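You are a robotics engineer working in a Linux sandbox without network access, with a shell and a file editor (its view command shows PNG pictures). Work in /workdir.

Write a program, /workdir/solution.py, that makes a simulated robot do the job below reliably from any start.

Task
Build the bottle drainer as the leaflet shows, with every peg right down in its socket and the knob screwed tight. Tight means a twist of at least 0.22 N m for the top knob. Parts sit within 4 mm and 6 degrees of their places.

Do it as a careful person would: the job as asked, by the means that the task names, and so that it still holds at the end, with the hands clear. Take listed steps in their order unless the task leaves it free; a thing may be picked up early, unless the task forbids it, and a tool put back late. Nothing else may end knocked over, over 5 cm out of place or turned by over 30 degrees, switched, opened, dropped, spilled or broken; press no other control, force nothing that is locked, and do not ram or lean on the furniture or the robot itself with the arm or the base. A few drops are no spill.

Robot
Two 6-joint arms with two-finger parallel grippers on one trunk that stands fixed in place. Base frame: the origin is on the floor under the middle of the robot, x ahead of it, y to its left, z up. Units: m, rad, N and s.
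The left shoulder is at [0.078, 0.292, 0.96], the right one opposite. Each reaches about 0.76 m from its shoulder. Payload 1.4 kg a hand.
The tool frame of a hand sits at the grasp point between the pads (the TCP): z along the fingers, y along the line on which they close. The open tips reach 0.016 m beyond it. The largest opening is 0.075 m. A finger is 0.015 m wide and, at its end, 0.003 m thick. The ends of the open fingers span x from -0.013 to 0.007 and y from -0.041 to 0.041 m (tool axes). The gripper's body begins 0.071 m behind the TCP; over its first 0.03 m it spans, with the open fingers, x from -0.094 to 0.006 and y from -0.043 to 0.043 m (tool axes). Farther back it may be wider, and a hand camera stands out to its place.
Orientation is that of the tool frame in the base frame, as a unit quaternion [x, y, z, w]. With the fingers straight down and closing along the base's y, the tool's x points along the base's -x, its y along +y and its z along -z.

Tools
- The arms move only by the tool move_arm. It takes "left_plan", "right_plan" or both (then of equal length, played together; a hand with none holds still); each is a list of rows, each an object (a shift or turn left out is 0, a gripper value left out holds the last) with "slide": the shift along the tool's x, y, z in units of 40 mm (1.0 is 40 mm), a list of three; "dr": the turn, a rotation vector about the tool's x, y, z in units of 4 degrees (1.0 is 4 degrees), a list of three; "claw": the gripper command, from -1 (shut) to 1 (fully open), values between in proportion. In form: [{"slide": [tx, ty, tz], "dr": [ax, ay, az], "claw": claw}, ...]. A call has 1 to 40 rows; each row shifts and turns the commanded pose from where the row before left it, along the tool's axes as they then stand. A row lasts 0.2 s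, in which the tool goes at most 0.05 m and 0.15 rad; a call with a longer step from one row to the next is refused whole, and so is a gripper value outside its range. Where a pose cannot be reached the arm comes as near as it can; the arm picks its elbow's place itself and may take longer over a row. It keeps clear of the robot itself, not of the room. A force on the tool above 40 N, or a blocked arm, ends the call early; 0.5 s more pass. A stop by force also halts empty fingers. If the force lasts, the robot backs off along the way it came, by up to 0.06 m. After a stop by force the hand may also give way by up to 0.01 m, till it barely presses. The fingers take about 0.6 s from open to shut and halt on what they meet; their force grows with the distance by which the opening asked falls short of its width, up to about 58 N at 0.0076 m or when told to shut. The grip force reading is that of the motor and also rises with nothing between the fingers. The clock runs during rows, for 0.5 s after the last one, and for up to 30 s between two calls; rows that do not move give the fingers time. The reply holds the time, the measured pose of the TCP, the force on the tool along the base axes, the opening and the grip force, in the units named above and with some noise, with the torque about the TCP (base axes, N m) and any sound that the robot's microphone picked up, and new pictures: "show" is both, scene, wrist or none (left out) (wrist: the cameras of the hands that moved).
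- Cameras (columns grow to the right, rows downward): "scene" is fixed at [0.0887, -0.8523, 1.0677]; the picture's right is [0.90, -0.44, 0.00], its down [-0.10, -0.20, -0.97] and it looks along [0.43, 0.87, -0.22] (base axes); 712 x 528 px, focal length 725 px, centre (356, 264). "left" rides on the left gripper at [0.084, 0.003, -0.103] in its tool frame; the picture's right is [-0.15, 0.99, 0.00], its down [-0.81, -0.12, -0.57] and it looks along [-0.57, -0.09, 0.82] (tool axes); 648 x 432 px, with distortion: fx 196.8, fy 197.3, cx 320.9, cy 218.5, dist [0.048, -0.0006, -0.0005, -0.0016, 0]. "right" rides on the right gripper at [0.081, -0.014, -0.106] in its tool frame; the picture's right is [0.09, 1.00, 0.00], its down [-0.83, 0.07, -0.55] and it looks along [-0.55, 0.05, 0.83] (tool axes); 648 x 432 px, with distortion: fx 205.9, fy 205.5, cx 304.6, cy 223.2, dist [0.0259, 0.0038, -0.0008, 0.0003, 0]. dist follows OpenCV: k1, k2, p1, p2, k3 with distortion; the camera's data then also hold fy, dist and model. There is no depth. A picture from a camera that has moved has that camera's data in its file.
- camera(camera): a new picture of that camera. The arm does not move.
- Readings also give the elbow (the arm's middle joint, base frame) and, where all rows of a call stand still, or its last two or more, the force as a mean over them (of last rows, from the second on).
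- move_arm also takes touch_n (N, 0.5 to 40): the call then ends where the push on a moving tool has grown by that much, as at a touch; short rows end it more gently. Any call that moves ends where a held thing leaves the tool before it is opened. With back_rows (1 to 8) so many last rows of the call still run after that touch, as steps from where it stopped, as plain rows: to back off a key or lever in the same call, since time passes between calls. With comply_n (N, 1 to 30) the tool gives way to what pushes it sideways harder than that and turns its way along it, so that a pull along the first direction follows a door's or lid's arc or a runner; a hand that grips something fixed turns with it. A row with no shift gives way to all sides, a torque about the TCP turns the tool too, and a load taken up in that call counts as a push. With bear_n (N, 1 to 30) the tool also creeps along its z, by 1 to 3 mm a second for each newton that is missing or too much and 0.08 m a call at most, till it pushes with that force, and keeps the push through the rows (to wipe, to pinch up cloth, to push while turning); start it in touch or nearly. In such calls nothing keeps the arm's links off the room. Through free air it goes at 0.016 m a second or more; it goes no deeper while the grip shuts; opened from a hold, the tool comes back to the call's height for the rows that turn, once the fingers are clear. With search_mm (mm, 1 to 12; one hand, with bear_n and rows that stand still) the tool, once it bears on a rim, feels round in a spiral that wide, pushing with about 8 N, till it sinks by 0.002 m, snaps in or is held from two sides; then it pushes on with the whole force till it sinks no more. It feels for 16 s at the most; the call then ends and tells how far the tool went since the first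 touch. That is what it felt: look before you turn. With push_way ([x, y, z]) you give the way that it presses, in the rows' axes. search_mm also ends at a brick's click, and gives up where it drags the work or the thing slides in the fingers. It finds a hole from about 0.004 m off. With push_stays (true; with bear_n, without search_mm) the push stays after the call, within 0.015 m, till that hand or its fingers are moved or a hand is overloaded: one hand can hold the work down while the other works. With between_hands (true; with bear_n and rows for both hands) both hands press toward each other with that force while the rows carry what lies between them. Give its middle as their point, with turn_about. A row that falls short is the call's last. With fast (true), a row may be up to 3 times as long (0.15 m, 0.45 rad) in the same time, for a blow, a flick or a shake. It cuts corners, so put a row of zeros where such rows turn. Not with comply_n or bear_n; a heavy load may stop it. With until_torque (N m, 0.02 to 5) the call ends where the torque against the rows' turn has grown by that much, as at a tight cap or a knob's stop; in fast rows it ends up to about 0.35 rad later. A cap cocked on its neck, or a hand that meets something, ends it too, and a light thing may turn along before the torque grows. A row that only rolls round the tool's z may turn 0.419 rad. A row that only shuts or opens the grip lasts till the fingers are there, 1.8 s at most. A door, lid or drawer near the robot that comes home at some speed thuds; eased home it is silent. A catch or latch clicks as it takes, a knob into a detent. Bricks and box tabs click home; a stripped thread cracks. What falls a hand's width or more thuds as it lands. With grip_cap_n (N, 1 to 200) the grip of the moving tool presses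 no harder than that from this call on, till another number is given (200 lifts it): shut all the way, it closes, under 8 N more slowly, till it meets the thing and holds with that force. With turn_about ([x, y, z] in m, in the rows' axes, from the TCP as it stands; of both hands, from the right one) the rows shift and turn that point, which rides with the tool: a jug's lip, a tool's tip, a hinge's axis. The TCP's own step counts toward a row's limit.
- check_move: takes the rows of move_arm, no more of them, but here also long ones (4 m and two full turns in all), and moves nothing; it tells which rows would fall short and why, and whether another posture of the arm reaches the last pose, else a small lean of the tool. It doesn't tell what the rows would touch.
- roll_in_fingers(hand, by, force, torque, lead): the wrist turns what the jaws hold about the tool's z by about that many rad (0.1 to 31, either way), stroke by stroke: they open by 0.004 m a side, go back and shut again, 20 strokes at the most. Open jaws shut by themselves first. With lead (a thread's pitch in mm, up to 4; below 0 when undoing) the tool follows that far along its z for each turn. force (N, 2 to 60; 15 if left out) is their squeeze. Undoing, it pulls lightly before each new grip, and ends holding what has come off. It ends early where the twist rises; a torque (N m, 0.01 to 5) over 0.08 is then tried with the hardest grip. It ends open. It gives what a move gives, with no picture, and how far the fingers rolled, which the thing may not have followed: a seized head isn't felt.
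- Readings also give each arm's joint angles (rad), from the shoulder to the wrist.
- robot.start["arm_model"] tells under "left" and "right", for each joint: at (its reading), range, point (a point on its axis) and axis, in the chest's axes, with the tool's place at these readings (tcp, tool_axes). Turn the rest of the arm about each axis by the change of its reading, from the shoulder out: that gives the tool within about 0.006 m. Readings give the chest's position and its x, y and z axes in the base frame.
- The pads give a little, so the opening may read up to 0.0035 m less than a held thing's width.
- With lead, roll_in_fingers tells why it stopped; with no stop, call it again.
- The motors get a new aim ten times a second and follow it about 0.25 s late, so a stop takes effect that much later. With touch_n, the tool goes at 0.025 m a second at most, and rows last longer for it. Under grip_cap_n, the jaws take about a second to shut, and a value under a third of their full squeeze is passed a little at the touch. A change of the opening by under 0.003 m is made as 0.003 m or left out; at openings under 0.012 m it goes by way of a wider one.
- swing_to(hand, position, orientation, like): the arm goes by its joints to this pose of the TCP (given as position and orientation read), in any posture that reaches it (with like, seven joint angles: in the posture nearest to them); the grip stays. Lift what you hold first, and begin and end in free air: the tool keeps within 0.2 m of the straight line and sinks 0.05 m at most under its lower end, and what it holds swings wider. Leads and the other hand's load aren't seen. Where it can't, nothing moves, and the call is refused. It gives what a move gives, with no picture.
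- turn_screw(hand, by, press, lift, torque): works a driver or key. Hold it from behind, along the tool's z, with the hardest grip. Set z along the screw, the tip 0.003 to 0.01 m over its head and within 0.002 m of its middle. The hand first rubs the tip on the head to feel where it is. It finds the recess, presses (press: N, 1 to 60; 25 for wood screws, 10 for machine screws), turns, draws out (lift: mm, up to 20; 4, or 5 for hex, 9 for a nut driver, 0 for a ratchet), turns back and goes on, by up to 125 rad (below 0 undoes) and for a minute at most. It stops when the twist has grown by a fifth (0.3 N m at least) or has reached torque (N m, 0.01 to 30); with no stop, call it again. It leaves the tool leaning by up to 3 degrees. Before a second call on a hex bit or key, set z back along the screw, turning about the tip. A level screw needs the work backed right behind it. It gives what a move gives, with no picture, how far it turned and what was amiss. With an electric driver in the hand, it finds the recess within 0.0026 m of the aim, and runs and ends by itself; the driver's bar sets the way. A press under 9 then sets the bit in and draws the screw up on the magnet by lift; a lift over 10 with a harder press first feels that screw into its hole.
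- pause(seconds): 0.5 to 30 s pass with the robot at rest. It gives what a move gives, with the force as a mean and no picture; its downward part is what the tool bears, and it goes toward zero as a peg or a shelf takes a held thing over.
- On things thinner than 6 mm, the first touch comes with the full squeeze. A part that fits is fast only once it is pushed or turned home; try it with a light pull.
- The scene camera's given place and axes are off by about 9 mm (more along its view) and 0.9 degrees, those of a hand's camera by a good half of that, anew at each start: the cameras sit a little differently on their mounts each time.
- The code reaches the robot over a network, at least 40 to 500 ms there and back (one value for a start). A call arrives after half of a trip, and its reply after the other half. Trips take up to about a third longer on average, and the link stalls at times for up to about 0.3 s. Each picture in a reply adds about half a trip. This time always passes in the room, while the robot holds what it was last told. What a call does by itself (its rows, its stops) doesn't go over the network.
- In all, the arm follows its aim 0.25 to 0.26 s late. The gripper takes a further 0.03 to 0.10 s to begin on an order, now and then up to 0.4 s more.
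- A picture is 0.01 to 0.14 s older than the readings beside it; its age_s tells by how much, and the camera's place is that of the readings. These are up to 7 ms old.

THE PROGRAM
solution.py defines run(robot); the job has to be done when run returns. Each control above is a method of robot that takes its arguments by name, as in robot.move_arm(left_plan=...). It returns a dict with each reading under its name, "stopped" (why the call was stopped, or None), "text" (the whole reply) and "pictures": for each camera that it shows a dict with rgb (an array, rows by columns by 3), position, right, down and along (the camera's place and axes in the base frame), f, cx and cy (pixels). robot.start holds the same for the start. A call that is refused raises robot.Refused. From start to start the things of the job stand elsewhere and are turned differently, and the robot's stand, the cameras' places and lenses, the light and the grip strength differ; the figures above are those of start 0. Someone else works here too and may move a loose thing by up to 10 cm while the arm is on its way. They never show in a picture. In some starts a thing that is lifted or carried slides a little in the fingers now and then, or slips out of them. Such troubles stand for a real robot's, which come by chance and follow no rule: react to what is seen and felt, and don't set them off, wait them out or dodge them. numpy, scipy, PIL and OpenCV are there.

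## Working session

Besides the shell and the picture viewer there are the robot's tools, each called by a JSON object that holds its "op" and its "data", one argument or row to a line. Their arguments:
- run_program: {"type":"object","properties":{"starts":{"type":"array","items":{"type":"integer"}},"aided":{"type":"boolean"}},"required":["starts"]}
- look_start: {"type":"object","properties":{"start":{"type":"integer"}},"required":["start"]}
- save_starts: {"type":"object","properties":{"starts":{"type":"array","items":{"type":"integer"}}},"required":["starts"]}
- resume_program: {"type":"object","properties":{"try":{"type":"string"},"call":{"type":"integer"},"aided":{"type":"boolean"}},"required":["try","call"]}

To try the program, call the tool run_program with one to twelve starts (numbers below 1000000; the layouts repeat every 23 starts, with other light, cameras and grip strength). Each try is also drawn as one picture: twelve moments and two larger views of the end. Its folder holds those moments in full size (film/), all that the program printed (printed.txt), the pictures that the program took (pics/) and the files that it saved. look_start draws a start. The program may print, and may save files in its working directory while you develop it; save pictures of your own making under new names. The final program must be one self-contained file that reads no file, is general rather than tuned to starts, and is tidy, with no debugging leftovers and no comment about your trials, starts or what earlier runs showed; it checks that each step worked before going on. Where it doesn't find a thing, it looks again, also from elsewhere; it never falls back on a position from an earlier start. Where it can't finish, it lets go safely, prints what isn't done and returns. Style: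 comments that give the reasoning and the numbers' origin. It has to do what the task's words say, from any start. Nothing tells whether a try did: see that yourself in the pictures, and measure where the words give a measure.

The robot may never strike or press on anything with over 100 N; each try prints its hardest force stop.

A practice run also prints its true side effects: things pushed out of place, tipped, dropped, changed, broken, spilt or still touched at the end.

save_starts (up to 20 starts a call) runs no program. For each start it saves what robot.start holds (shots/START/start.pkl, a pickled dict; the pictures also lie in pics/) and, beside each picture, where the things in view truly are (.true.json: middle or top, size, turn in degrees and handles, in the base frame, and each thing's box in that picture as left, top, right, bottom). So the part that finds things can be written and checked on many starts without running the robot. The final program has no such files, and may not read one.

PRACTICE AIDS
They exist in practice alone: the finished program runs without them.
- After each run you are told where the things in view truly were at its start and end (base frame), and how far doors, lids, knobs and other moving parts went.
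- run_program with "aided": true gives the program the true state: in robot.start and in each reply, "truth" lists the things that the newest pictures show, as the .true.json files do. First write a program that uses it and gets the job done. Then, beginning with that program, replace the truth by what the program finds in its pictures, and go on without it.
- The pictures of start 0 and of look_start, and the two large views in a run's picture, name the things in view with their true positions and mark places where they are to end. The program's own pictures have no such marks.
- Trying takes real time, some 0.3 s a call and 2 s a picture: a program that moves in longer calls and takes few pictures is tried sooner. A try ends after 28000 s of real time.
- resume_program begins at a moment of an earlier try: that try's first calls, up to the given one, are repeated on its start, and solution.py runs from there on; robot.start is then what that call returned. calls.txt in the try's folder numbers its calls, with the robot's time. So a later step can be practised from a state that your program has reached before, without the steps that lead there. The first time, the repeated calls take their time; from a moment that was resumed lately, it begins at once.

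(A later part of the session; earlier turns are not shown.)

{"op": "run_program", "data": {
  "starts": [253,254,255,256,257,258,259,260,261,262,263,264]
}}

```text
start 253: the program ran to its end; ended at 1819 s after 821 calls; force stops 0; side effects: none; picture: runs/047_start253/film.png
truly, at the start (base frame, m): drip dish middle [0.528, 0.068, 0.821], turned 103.0 degrees; green hub middle [0.663, 0.302, 0.745], turned 139.0 degrees; red hub middle [0.385, -0.205, 0.745], turned -156.0 degrees; drainer peg middle [0.457, 0.347, 0.781], turned 25.0 degrees; drainer peg middle [0.505, 0.364, 0.781], turned 122.0 degrees; drainer peg middle [0.472, 0.304, 0.781], turned -92.0 degrees; drainer peg middle [0.521, 0.321, 0.781], turned 155.0 degrees; drainer peg middle [0.488, 0.26, 0.781], turned -114.0 degrees; drainer peg middle [0.536, 0.277, 0.781], turned 56.0 degrees; drainer peg middle [0.503, -0.199, 0.781], turned 107.0 degrees; drainer peg middle [0.553, -0.21, 0.781], turned 155.0 degrees; drainer peg middle [0.494, -0.244, 0.781], turned -107.0 degrees; drainer peg middle [0.544, -0.255, 0.781], turned 65.0 degrees; drainer peg middle [0.484, -0.289, 0.781], turned 137.0 degrees; drainer peg middle [0.534, -0.3, 0.781], turned 88.0 degrees; wooden spacer middle [0.733, -0.239, 0.745], turned 170.0 degrees
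truly, at the end (base frame, m): drip dish middle [0.523, 0.066, 0.821], turned -135.0 degrees; green hub middle [0.523, 0.066, 0.776], turned 164.0 degrees; red hub middle [0.523, 0.066, 0.889], turned 104.0 degrees; drainer peg middle [0.538, 0.008, 0.807], turned 108.0 degrees; drainer peg middle [0.581, 0.05, 0.807], turned -163.0 degrees; drainer peg middle [0.54, 0.125, 0.919], turned 70.0 degrees; drainer peg middle [0.48, 0.024, 0.807], turned -83.0 degrees; drainer peg middle [0.567, 0.022, 0.919], turned 139.0 degrees; drainer peg middle [0.582, 0.081, 0.919], turned -135.0 degrees; drainer peg middle [0.466, 0.083, 0.807], turned -12.0 degrees; drainer peg middle [0.507, 0.007, 0.919], turned 168.0 degrees; drainer peg middle [0.509, 0.124, 0.807], turned 138.0 degrees; drainer peg middle [0.465, 0.051, 0.92], turned 35.0 degrees; drainer peg middle [0.567, 0.108, 0.807], turned -74.0 degrees; drainer peg middle [0.481, 0.109, 0.92], turned -52.0 degrees; wooden spacer middle [0.524, 0.067, 0.832], turned 49.0 degrees
Trying to fit the knob: the knob may have slid in the fingers.
Trying to fit the knob: the knob has not caught the thread.
The drainer is built.

start 254: the program ran to its end; ended at 1516 s after 728 calls; force stops 0; side effects: none; picture: runs/047_start254/film.png
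truly, at the start (base frame, m): drip dish middle [0.518, -0.08, 0.823], turned -175.0 degrees; green hub middle [0.738, -0.171, 0.747], turned 77.0 degrees; red hub middle [0.708, 0.171, 0.747], turned 151.0 degrees; drainer peg middle [0.5, 0.217, 0.783], turned 154.0 degrees; drainer peg middle [0.551, 0.21, 0.783], turned -76.0 degrees; drainer peg middle [0.493, 0.172, 0.783], turned 173.0 degrees; drainer peg middle [0.544, 0.164, 0.783], turned 94.0 degrees; drainer peg middle [0.486, 0.126, 0.783], turned -8.0 degrees; drainer peg middle [0.537, 0.118, 0.783], turned 92.0 degrees; drainer peg middle [0.505, -0.33, 0.783], turned 147.0 degrees; drainer peg middle [0.554, -0.346, 0.783], turned -144.0 degrees; drainer peg middle [0.491, -0.374, 0.783], turned 162.0 degrees; drainer peg middle [0.54, -0.39, 0.783], turned -81.0 degrees; drainer peg middle [0.477, -0.419, 0.783], turned 17.0 degrees; drainer peg middle [0.526, -0.434, 0.783], turned -61.0 degrees; wooden spacer middle [0.695, 0.285, 0.747], turned -108.0 degrees
truly, at the end (base frame, m): drip dish middle [0.516, -0.083, 0.823], turned -133.0 degrees; green hub middle [0.516, -0.083, 0.778], turned 106.0 degrees; red hub middle [0.516, -0.083, 0.891], turned -73.0 degrees; drainer peg middle [0.5, -0.025, 0.809], turned -154.0 degrees; drainer peg middle [0.501, -0.143, 0.921], turned 99.0 degrees; drainer peg middle [0.561, -0.125, 0.921], turned -66.0 degrees; drainer peg middle [0.457, -0.101, 0.922], turned 69.0 degrees; drainer peg middle [0.575, -0.098, 0.809], turned -14.0 degrees; drainer peg middle [0.471, -0.041, 0.922], turned 9.0 degrees; drainer peg middle [0.53, -0.024, 0.922], turned -38.0 degrees; drainer peg middle [0.457, -0.069, 0.809], turned -40.0 degrees; drainer peg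 middle [0.574, -0.066, 0.922], turned -20.0 degrees; drainer peg middle [0.558, -0.04, 0.809], turned -166.0 degrees; drainer peg middle [0.474, -0.127, 0.809], turned 8.0 degrees; wooden spacer middle [0.517, -0.084, 0.834], turned 24.0 degrees; top knob middle [0.516, -0.083, 0.937], turned 9.0 degrees
Trying to fit the knob: the knob has not caught the thread.
The drainer is built.

start 255: the program ran to its end; ended at 1725 s after 804 calls; force stops 0; side effects: none; picture: runs/047_start255/film.png
truly, at the start (base frame, m): drip dish middle [0.556, 0.007, 0.829], turned -116.0 degrees; green hub middle [0.638, -0.206, 0.749], turned 43.0 degrees; red hub middle [0.648, 0.182, 0.749], turned -68.0 degrees; drainer peg middle [0.433, 0.295, 0.787], turned -148.0 degrees; drainer peg middle [0.487, 0.294, 0.787], turned 114.0 degrees; drainer peg middle [0.432, 0.247, 0.787], turned -175.0 degrees; drainer peg middle [0.486, 0.246, 0.787], turned 117.0 degrees; drainer peg middle [0.431, 0.198, 0.787], turned 33.0 degrees; drainer peg middle [0.485, 0.197, 0.787], turned 51.0 degrees; drainer peg middle [0.456, -0.17, 0.787], turned 16.0 degrees; drainer peg middle [0.506, -0.19, 0.787], turned -23.0 degrees; drainer peg middle [0.438, -0.215, 0.787], turned -133.0 degrees; drainer peg middle [0.489, -0.235, 0.787], turned 2.0 degrees; drainer peg middle [0.421, -0.26, 0.787], turned 99.0 degrees; drainer peg middle [0.471, -0.28, 0.787], turned 19.0 degrees; wooden spacer middle [0.723, -0.314, 0.749], turned 106.0 degrees
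truly, at the end (base frame, m): drip dish middle [0.546, 0.01, 0.829], turned -35.0 degrees; green hub middle [0.546, 0.01, 0.781], turned 86.0 degrees; red hub middle [0.546, 0.011, 0.9], turned 145.0 degrees; drainer peg middle [0.489, -0.017, 0.814], turned -61.0 degrees; drainer peg middle [0.573, -0.048, 0.931], turned -42.0 degrees; drainer peg middle [0.493, 0.046, 0.814], turned -93.0 degrees; drainer peg middle [0.509, -0.042, 0.931], turned 92.0 degrees; drainer peg middle [0.61, 0.005, 0.931], turned -153.0 degrees; drainer peg middle [0.481, 0.016, 0.931], turned -73.0 degrees; drainer peg middle [0.598, -0.026, 0.814], turned 74.0 degrees; drainer peg middle [0.55, 0.073, 0.814], turned 162.0 degrees; drainer peg middle [0.603, 0.037, 0.814], turned -45.0 degrees; drainer peg middle [0.582, 0.062, 0.932], turned 178.0 degrees; drainer peg middle [0.541, -0.053, 0.814], turned -144.0 degrees; drainer peg middle [0.519, 0.068, 0.932], turned -133.0 degrees; wooden spacer middle [0.546, 0.01, 0.84], turned -14.0 degrees
Trying to fit peg 4 in the red hub: the peg did not go in.
The drainer is built.

start 256: the program ran to its end; ended at 1501 s after 729 calls; force stops 0; side effects: none; picture: runs/047_start256/film.png
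truly, at the start (base frame, m): drip dish middle [0.462, -0.093, 0.822], turned -29.0 degrees; green hub middle [0.539, 0.405, 0.749], turned 17.0 degrees; red hub middle [0.695, -0.3, 0.749], turned 17.0 degrees; drainer peg middle [0.435, 0.206, 0.784], turned 72.0 degrees; drainer peg middle [0.481, 0.224, 0.784], turned 140.0 degrees; drainer peg middle [0.452, 0.164, 0.784], turned 176.0 degrees; drainer peg middle [0.498, 0.183, 0.784], turned 176.0 degrees; drainer peg middle [0.469, 0.123, 0.784], turned 138.0 degrees; drainer peg middle [0.514, 0.141, 0.784], turned -71.0 degrees; drainer peg middle [0.435, -0.316, 0.784], turned 149.0 degrees; drainer peg middle [0.469, -0.28, 0.784], turned 38.0 degrees; drainer peg middle [0.468, -0.347, 0.784], turned 172.0 degrees; drainer peg middle [0.502, -0.311, 0.784], turned -96.0 degrees; drainer peg middle [0.5, -0.378, 0.784], turned 8.0 degrees; drainer peg middle [0.534, -0.342, 0.784], turned 86.0 degrees; wooden spacer middle [0.62, 0.268, 0.749], turned -124.0 degrees
truly, at the end (base frame, m): drip dish middle [0.46, -0.093, 0.822], turned 37.0 degrees; green hub middle [0.461, -0.094, 0.779], turned 36.0 degrees; red hub middle [0.461, -0.093, 0.888], turned -143.0 degrees; drainer peg middle [0.466, -0.151, 0.809], turned 136.0 degrees; drainer peg middle [0.402, -0.1, 0.917], turned 94.0 degrees; drainer peg middle [0.508, -0.06, 0.808], turned -133.0 degrees; drainer peg middle [0.438, -0.148, 0.917], turned -1.0 degrees; drainer peg middle [0.414, -0.127, 0.809], turned -150.0 degrees; drainer peg middle [0.408, -0.07, 0.809], turned 25.0 degrees; drainer peg middle [0.426, -0.047, 0.918], turned 74.0 degrees; drainer peg middle [0.484, -0.04, 0.917], turned 174.0 degrees; drainer peg middle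 [0.518, -0.087, 0.917], turned 26.0 degrees; drainer peg middle [0.495, -0.14, 0.917], turned 135.0 degrees; drainer peg middle [0.513, -0.118, 0.809], turned 96.0 degrees; drainer peg middle [0.455, -0.036, 0.809], turned -72.0 degrees; wooden spacer middle [0.461, -0.093, 0.833], turned 15.0 degrees
The drainer is built.

start 257: the program ran to its end; ended at 1534 s after 761 calls; force stops 0; side effects: none; picture: runs/047_start257/film.png
truly, at the start (base frame, m): drip dish middle [0.527, -0.038, 0.812], turned -177.0 degrees; green hub middle [0.632, 0.203, 0.742], turned 110.0 degrees; red hub middle [0.478, -0.244, 0.742], turned -137.0 degrees; drainer peg middle [0.45, 0.266, 0.775], turned 96.0 degrees; drainer peg middle [0.492, 0.288, 0.775], turned 151.0 degrees; drainer peg middle [0.47, 0.228, 0.775], turned 158.0 degrees; drainer peg middle [0.512, 0.25, 0.775], turned -18.0 degrees; drainer peg middle [0.491, 0.19, 0.775], turned 143.0 degrees; drainer peg middle [0.533, 0.212, 0.775], turned 123.0 degrees; drainer peg middle [0.287, -0.221, 0.775], turned 60.0 degrees; drainer peg middle [0.335, -0.223, 0.775], turned -155.0 degrees; drainer peg middle [0.285, -0.264, 0.775], turned -47.0 degrees; drainer peg middle [0.333, -0.266, 0.775], turned -19.0 degrees; drainer peg middle [0.283, -0.307, 0.775], turned 18.0 degrees; drainer peg middle [0.331, -0.309, 0.775], turned 149.0 degrees; wooden spacer middle [0.535, -0.44, 0.742], turned 101.0 degrees
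truly, at the end (base frame, m): drip dish middle [0.524, -0.035, 0.812], turned -84.0 degrees; green hub middle [0.524, -0.036, 0.77], turned -144.0 degrees; red hub middle [0.524, -0.035, 0.876], turned 36.0 degrees; drainer peg middle [0.501, -0.087, 0.904], turned -130.0 degrees; drainer peg middle [0.467, -0.04, 0.904], turned 110.0 degrees; drainer peg middle [0.558, -0.082, 0.903], turned 8.0 degrees; drainer peg middle [0.491, 0.012, 0.904], turned -68.0 degrees; drainer peg middle [0.479, -0.069, 0.799], turned -104.0 degrees; drainer peg middle [0.53, -0.092, 0.799], turned -142.0 degrees; drainer peg middle [0.473, -0.013, 0.799], turned -170.0 degrees; drainer peg middle [0.576, -0.059, 0.799], turned -117.0 degrees; drainer peg middle [0.58, -0.03, 0.904], turned 98.0 degrees; drainer peg middle [0.519, 0.02, 0.799], turned -176.0 degrees; drainer peg middle [0.547, 0.016, 0.904], turned 173.0 degrees; drainer peg middle [0.57, -0.003, 0.799], turned -107.0 degrees; wooden spacer middle [0.524, -0.036, 0.823], turned -61.0 degrees
Trying to fit the knob: the knob has not caught the thread.
The drainer is built.

start 258: the program ran to its end; ended at 1572 s after 730 calls; force stops 0; side effects: none; picture: runs/047_start258/film.png
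truly, at the start (base frame, m): drip dish middle [0.501, -0.036, 0.817], turned -97.0 degrees; green hub middle [0.661, -0.255, 0.742], turned 87.0 degrees; red hub middle [0.614, 0.155, 0.742], turned 56.0 degrees; drainer peg middle [0.383, 0.245, 0.778], turned -1.0 degrees; drainer peg middle [0.434, 0.254, 0.778], turned -85.0 degrees; drainer peg middle [0.392, 0.2, 0.778], turned 34.0 degrees; drainer peg middle [0.442, 0.209, 0.778], turned 74.0 degrees; drainer peg middle [0.4, 0.154, 0.778], turned 109.0 degrees; drainer peg middle [0.45, 0.163, 0.778], turned 148.0 degrees; drainer peg middle [0.374, -0.274, 0.778], turned 54.0 degrees; drainer peg middle [0.425, -0.281, 0.778], turned 173.0 degrees; drainer peg middle [0.367, -0.319, 0.778], turned 156.0 degrees; drainer peg middle [0.418, -0.327, 0.778], turned -56.0 degrees; drainer peg middle [0.361, -0.364, 0.778], turned 86.0 degrees; drainer peg middle [0.411, -0.372, 0.778], turned 155.0 degrees; wooden spacer middle [0.468, 0.112, 0.742], turned -105.0 degrees
truly, at the end (base frame, m): drip dish middle [0.49, -0.075, 0.817], turned 58.0 degrees; green hub middle [0.491, -0.075, 0.773], turned -63.0 degrees; red hub middle [0.49, -0.075, 0.885], turned -62.0 degrees; drainer peg middle [0.544, -0.047, 0.915], turned -166.0 degrees; drainer peg middle [0.542, -0.107, 0.915], turned 144.0 degrees; drainer peg middle [0.431, -0.073, 0.803], turned -136.0 degrees; drainer peg middle [0.493, -0.014, 0.915], turned -69.0 degrees; drainer peg middle [0.458, -0.125, 0.803], turned -51.0 degrees; drainer peg middle [0.488, -0.136, 0.915], turned 113.0 degrees; drainer peg middle [0.518, -0.128, 0.803], turned -96.0 degrees; drainer peg middle [0.463, -0.022, 0.803], turned 29.0 degrees; drainer peg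 middle [0.523, -0.025, 0.803], turned -45.0 degrees; drainer peg middle [0.44, -0.043, 0.915], turned -149.0 degrees; drainer peg middle [0.55, -0.078, 0.803], turned -90.0 degrees; drainer peg middle [0.438, -0.103, 0.915], turned -172.0 degrees; wooden spacer middle [0.491, -0.075, 0.829], turned 114.0 degrees
Trying to fit the knob: the knob has not caught the thread.
Trying to fit the knob: the knob has not caught the thread.
The drainer is built.

start 259: the program ran to its end; ended at 1472 s after 756 calls; force stops 0; side effects: none; picture: runs/047_start259/film.png
truly, at the start (base frame, m): drip dish middle [0.501, -0.002, 0.827], turned -105.0 degrees; green hub middle [0.644, 0.202, 0.753], turned 130.0 degrees; red hub middle [0.729, -0.055, 0.753], turned -105.0 degrees; drainer peg middle [0.485, 0.291, 0.788], turned -56.0 degrees; drainer peg middle [0.534, 0.282, 0.788], turned 149.0 degrees; drainer peg middle [0.477, 0.247, 0.788], turned -60.0 degrees; drainer peg middle [0.526, 0.238, 0.788], turned -161.0 degrees; drainer peg middle [0.469, 0.202, 0.788], turned 90.0 degrees; drainer peg middle [0.518, 0.193, 0.788], turned 33.0 degrees; drainer peg middle [0.393, -0.199, 0.788], turned -133.0 degrees; drainer peg middle [0.443, -0.202, 0.788], turned -86.0 degrees; drainer peg middle [0.391, -0.244, 0.788], turned -96.0 degrees; drainer peg middle [0.441, -0.247, 0.788], turned -107.0 degrees; drainer peg middle [0.389, -0.289, 0.788], turned -7.0 degrees; drainer peg middle [0.439, -0.292, 0.788], turned 137.0 degrees; wooden spacer middle [0.398, 0.219, 0.753], turned 15.0 degrees
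truly, at the end (base frame, m): drip dish middle [0.497, -0.003, 0.827], turned -17.0 degrees; green hub middle [0.497, -0.003, 0.783], turned 163.0 degrees; red hub middle [0.496, -0.003, 0.893], turned 43.0 degrees; drainer peg middle [0.438, -0.016, 0.922], turned -101.0 degrees; drainer peg middle [0.441, 0.014, 0.813], turned -123.0 degrees; drainer peg middle [0.456, 0.041, 0.922], turned -104.0 degrees; drainer peg middle [0.511, -0.06, 0.813], turned -127.0 degrees; drainer peg middle [0.479, -0.06, 0.922], turned -155.0 degrees; drainer peg middle [0.454, -0.043, 0.813], turned 107.0 degrees; drainer peg middle [0.554, 0.01, 0.923], turned 71.0 degrees; drainer peg middle [0.536, -0.046, 0.923], turned 49.0 degrees; drainer peg middle [0.483, 0.054, 0.813], turned 52.0 degrees; drainer peg middle [0.514, 0.054, 0.923], turned 53.0 degrees; drainer peg middle [0.54, 0.037, 0.813], turned 107.0 degrees; drainer peg middle [0.553, -0.02, 0.813], turned -128.0 degrees; wooden spacer middle [0.497, -0.002, 0.838], turned 158.0 degrees
The drainer is built.

start 260: the program ran to its end; ended at 1859 s after 857 calls; force stops 0; side effects: none; picture: runs/047_start260/film.png
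truly, at the start (base frame, m): drip dish middle [0.7, -0.118, 0.818], turned 80.0 degrees; green hub middle [0.694, 0.306, 0.741], turned 167.0 degrees; red hub middle [0.498, -0.428, 0.741], turned 151.0 degrees; drainer peg middle [0.551, 0.234, 0.777], turned -106.0 degrees; drainer peg middle [0.603, 0.232, 0.777], turned 52.0 degrees; drainer peg middle [0.549, 0.188, 0.777], turned -101.0 degrees; drainer peg middle [0.601, 0.186, 0.777], turned -156.0 degrees; drainer peg middle [0.548, 0.142, 0.777], turned 148.0 degrees; drainer peg middle [0.599, 0.14, 0.777], turned -108.0 degrees; drainer peg middle [0.44, -0.202, 0.777], turned -120.0 degrees; drainer peg middle [0.488, -0.183, 0.777], turned 126.0 degrees; drainer peg middle [0.458, -0.246, 0.777], turned -109.0 degrees; drainer peg middle [0.506, -0.226, 0.777], turned -104.0 degrees; drainer peg middle [0.475, -0.289, 0.777], turned -58.0 degrees; drainer peg middle [0.523, -0.27, 0.777], turned 42.0 degrees; wooden spacer middle [0.472, 0.056, 0.741], turned -64.0 degrees
truly, at the end (base frame, m): drip dish middle [0.549, -0.019, 0.818], turned 122.0 degrees; green hub middle [0.548, -0.019, 0.772], turned -120.0 degrees; red hub middle [0.549, -0.019, 0.886], turned 2.0 degrees; drainer peg middle [0.488, -0.019, 0.803], turned -76.0 degrees; drainer peg middle [0.551, -0.08, 0.916], turned -150.0 degrees; drainer peg middle [0.519, -0.071, 0.803], turned -79.0 degrees; drainer peg middle [0.495, 0.011, 0.916], turned 147.0 degrees; drainer peg middle [0.518, 0.033, 0.803], turned -163.0 degrees; drainer peg middle [0.497, -0.051, 0.916], turned -131.0 degrees; drainer peg middle [0.609, -0.019, 0.803], turned -27.0 degrees; drainer peg middle [0.579, -0.071, 0.803], turned 169.0 degrees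; drainer peg middle [0.578, 0.034, 0.803], turned 45.0 degrees; drainer peg middle [0.602, -0.047, 0.917], turned 86.0 degrees; drainer peg middle [0.6, 0.013, 0.917], turned 106.0 degrees; drainer peg middle [0.547, 0.042, 0.917], turned -147.0 degrees; wooden spacer middle [0.548, -0.018, 0.829], turned 97.0 degrees
Trying to fit peg 6 in the red hub: the peg did not go in.
The drainer is built.

start 261: the program ran to its end; ended at 1689 s after 745 calls; force stops 0; side effects: none; picture: runs/047_start261/film.png
truly, at the start (base frame, m): drip dish middle [0.498, -0.079, 0.819], turned 175.0 degrees; green hub middle [0.709, -0.099, 0.74], turned -176.0 degrees; red hub middle [0.715, 0.231, 0.74], turned -47.0 degrees; drainer peg middle [0.485, 0.218, 0.778], turned -60.0 degrees; drainer peg middle [0.536, 0.232, 0.778], turned 7.0 degrees; drainer peg middle [0.498, 0.172, 0.778], turned 140.0 degrees; drainer peg middle [0.549, 0.186, 0.778], turned -133.0 degrees; drainer peg middle [0.51, 0.126, 0.778], turned 114.0 degrees; drainer peg middle [0.561, 0.14, 0.778], turned -148.0 degrees; drainer peg middle [0.443, -0.362, 0.778], turned -44.0 degrees; drainer peg middle [0.489, -0.335, 0.778], turned -135.0 degrees; drainer peg middle [0.468, -0.403, 0.778], turned 32.0 degrees; drainer peg middle [0.513, -0.376, 0.778], turned 11.0 degrees; drainer peg middle [0.492, -0.445, 0.778], turned -171.0 degrees; drainer peg middle [0.538, -0.417, 0.778], turned -166.0 degrees; wooden spacer middle [0.703, -0.498, 0.74], turned 90.0 degrees
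truly, at the end (base frame, m): drip dish middle [0.493, -0.041, 0.819], turned -76.0 degrees; green hub middle [0.493, -0.041, 0.772], turned -76.0 degrees; red hub middle [0.493, -0.04, 0.889], turned 103.0 degrees; drainer peg middle [0.433, -0.024, 0.804], turned 59.0 degrees; drainer peg middle [0.474, -0.101, 0.92], turned -162.0 degrees; drainer peg middle [0.555, -0.026, 0.92], turned -68.0 degrees; drainer peg middle [0.449, 0.006, 0.92], turned 110.0 degrees; drainer peg middle [0.536, -0.087, 0.92], turned -43.0 degrees; drainer peg middle [0.431, -0.055, 0.92], turned 176.0 degrees; drainer peg middle [0.538, 0.002, 0.804], turned 109.0 degrees; drainer peg middle [0.511, 0.019, 0.921], turned 71.0 degrees; drainer peg middle [0.448, -0.085, 0.804], turned -170.0 degrees; drainer peg middle [0.478, 0.019, 0.804], turned -98.0 degrees; drainer peg middle [0.552, -0.058, 0.804], turned 10.0 degrees; drainer peg middle [0.508, -0.102, 0.804], turned 40.0 degrees; wooden spacer middle [0.492, -0.042, 0.831], turned -19.0 degrees
Trying to fit peg 5 in the green hub: the peg did not go in.
Trying to fit peg 6 in the red hub: there is no clear way for the arm.
The drainer is built.

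start 262: the program ran to its end; ended at 1478 s after 722 calls; force stops 0; side effects: none; picture: runs/047_start262/film.png
truly, at the start (base frame, m): drip dish middle [0.525, -0.076, 0.826], turned 67.0 degrees; green hub middle [0.65, 0.177, 0.756], turned -29.0 degrees; red hub middle [0.644, -0.296, 0.756], turned -112.0 degrees; drainer peg middle [0.504, 0.236, 0.789], turned 115.0 degrees; drainer peg middle [0.544, 0.212, 0.789], turned -21.0 degrees; drainer peg middle [0.482, 0.199, 0.789], turned 166.0 degrees; drainer peg middle [0.523, 0.175, 0.789], turned -3.0 degrees; drainer peg middle [0.461, 0.163, 0.789], turned -104.0 degrees; drainer peg middle [0.501, 0.139, 0.789], turned -3.0 degrees; drainer peg middle [0.405, -0.245, 0.789], turned 162.0 degrees; drainer peg middle [0.452, -0.238, 0.789], turned -76.0 degrees; drainer peg middle [0.411, -0.287, 0.789], turned 161.0 degrees; drainer peg middle [0.458, -0.28, 0.789], turned 107.0 degrees; drainer peg middle [0.417, -0.329, 0.789], turned -110.0 degrees; drainer peg middle [0.464, -0.322, 0.789], turned 164.0 degrees; wooden spacer middle [0.542, -0.246, 0.756], turned 128.0 degrees
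truly, at the end (base frame, m): drip dish middle [0.511, -0.064, 0.826], turned -117.0 degrees; green hub middle [0.511, -0.064, 0.784], turned -177.0 degrees; red hub middle [0.511, -0.064, 0.888], turned -177.0 degrees; drainer peg middle [0.566, -0.061, 0.812], turned -163.0 degrees; drainer peg middle [0.508, -0.008, 0.915], turned 174.0 degrees; drainer peg middle [0.558, -0.033, 0.915], turned 38.0 degrees; drainer peg middle [0.562, -0.09, 0.915], turned -120.0 degrees; drainer peg middle [0.486, -0.113, 0.812], turned 14.0 degrees; drainer peg middle [0.541, -0.11, 0.812], turned 173.0 degrees; drainer peg middle [0.462, -0.04, 0.916], turned 178.0 degrees; drainer peg middle [0.481, -0.018, 0.812], turned -7.0 degrees; drainer peg middle [0.515, -0.12, 0.916], turned 100.0 degrees; drainer peg middle [0.456, -0.067, 0.812], turned 133.0 degrees; drainer peg middle [0.465, -0.095, 0.916], turned -105.0 degrees; wooden spacer middle [0.512, -0.065, 0.836], turned 72.0 degrees; top knob middle [0.511, -0.064, 0.929], turned -149.0 degrees
The drainer is built.

start 263: the program ran to its end; ended at 1741 s after 699 calls; force stops 0; side effects: none; picture: runs/047_start263/film.png
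truly, at the start (base frame, m): drip dish middle [0.463, -0.101, 0.826], turned 106.0 degrees; green hub middle [0.66, 0.106, 0.748], turned 45.0 degrees; red hub middle [0.73, -0.125, 0.748], turned 87.0 degrees; drainer peg middle [0.516, 0.182, 0.785], turned -96.0 degrees; drainer peg middle [0.563, 0.158, 0.785], turned 30.0 degrees; drainer peg middle [0.494, 0.139, 0.785], turned 12.0 degrees; drainer peg middle [0.541, 0.115, 0.785], turned -84.0 degrees; drainer peg middle [0.473, 0.097, 0.785], turned -92.0 degrees; drainer peg middle [0.52, 0.073, 0.785], turned -110.0 degrees; drainer peg middle [0.455, -0.333, 0.785], turned -141.0 degrees; drainer peg middle [0.508, -0.333, 0.785], turned -73.0 degrees; drainer peg middle [0.455, -0.38, 0.785], turned 136.0 degrees; drainer peg middle [0.508, -0.38, 0.785], turned 19.0 degrees; drainer peg middle [0.454, -0.428, 0.785], turned 141.0 degrees; drainer peg middle [0.507, -0.428, 0.785], turned -129.0 degrees; wooden spacer middle [0.587, 0.218, 0.748], turned 131.0 degrees
truly, at the end (base frame, m): drip dish middle [0.457, -0.096, 0.826], turned -144.0 degrees; green hub middle [0.457, -0.096, 0.78], turned 95.0 degrees; red hub middle [0.457, -0.096, 0.896], turned -146.0 degrees; drainer peg middle [0.401, -0.07, 0.812], turned 1.0 degrees; drainer peg middle [0.394, -0.1, 0.927], turned -20.0 degrees; drainer peg middle [0.462, -0.158, 0.812], turned 69.0 degrees; drainer peg middle [0.422, -0.043, 0.927], turned 164.0 degrees; drainer peg middle [0.406, -0.132, 0.812], turned -25.0 degrees; drainer peg middle [0.429, -0.153, 0.927], turned 41.0 degrees; drainer peg middle [0.484, -0.04, 0.928], turned 35.0 degrees; drainer peg middle [0.513, -0.123, 0.812], turned 64.0 degrees; drainer peg middle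 [0.491, -0.148, 0.928], turned 10.0 degrees; drainer peg middle [0.508, -0.061, 0.812], turned 143.0 degrees; drainer peg middle [0.519, -0.092, 0.928], turned 45.0 degrees; drainer peg middle [0.451, -0.035, 0.812], turned 23.0 degrees; wooden spacer middle [0.457, -0.097, 0.838], turned -77.0 degrees
The drainer is built.

start 264: the program ran to its end; ended at 1602 s after 686 calls; force stops 0; side effects: none; picture: runs/047_start264/film.png
truly, at the start (base frame, m): drip dish middle [0.475, -0.047, 0.83], turned -98.0 degrees; green hub middle [0.558, 0.22, 0.756], turned -166.0 degrees; red hub middle [0.543, -0.272, 0.756], turned 81.0 degrees; drainer peg middle [0.302, 0.275, 0.791], turned -32.0 degrees; drainer peg middle [0.35, 0.291, 0.791], turned 17.0 degrees; drainer peg middle [0.317, 0.233, 0.791], turned -78.0 degrees; drainer peg middle [0.364, 0.249, 0.791], turned -168.0 degrees; drainer peg middle [0.331, 0.19, 0.791], turned 179.0 degrees; drainer peg middle [0.379, 0.206, 0.791], turned 104.0 degrees; drainer peg middle [0.36, -0.24, 0.791], turned 10.0 degrees; drainer peg middle [0.409, -0.227, 0.791], turned -48.0 degrees; drainer peg middle [0.372, -0.284, 0.791], turned 56.0 degrees; drainer peg middle [0.42, -0.271, 0.791], turned 160.0 degrees; drainer peg middle [0.384, -0.327, 0.791], turned -40.0 degrees; drainer peg middle [0.432, -0.314, 0.791], turned -39.0 degrees; wooden spacer middle [0.67, -0.298, 0.756], turned 100.0 degrees
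truly, at the end (base frame, m): drip dish middle [0.472, -0.044, 0.83], turned 55.0 degrees; green hub middle [0.472, -0.044, 0.786], turned -67.0 degrees; red hub middle [0.472, -0.044, 0.896], turned -65.0 degrees; drainer peg middle [0.467, -0.103, 0.925], turned -84.0 degrees; drainer peg middle [0.418, -0.069, 0.925], turned -56.0 degrees; drainer peg middle [0.45, 0.01, 0.816], turned 17.0 degrees; drainer peg middle [0.522, -0.078, 0.925], turned 97.0 degrees; drainer peg middle [0.495, -0.098, 0.816], turned -7.0 degrees; drainer peg middle [0.437, -0.091, 0.816], turned -66.0 degrees; drainer peg middle [0.508, 0.002, 0.816], turned 150.0 degrees; drainer peg middle [0.53, -0.052, 0.816], turned 134.0 degrees; drainer peg middle [0.414, -0.037, 0.816], turned -62.0 degrees; drainer peg middle [0.526, -0.019, 0.926], turned 101.0 degrees; drainer peg middle [0.478, 0.014, 0.926], turned -141.0 degrees; drainer peg middle [0.425, -0.01, 0.926], turned -95.0 degrees; wooden spacer middle [0.473, -0.044, 0.841], turned -26.0 degrees
Trying to fit peg 3 in the red hub: there is no clear way for the arm.
The drainer is built.
```

```bash
cd /workdir; cmp solution.py dev/final_v6.py && echo same; ls runs/047_start254 runs/047_start262; wc -l solution.py
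```

```text
same
runs/047_start254:
calls.txt
film
film.png
pics
printed.txt
solution.py

runs/047_start262:
calls.txt
film
film.png
pics
printed.txt
solution.py
2667 solution.py
```

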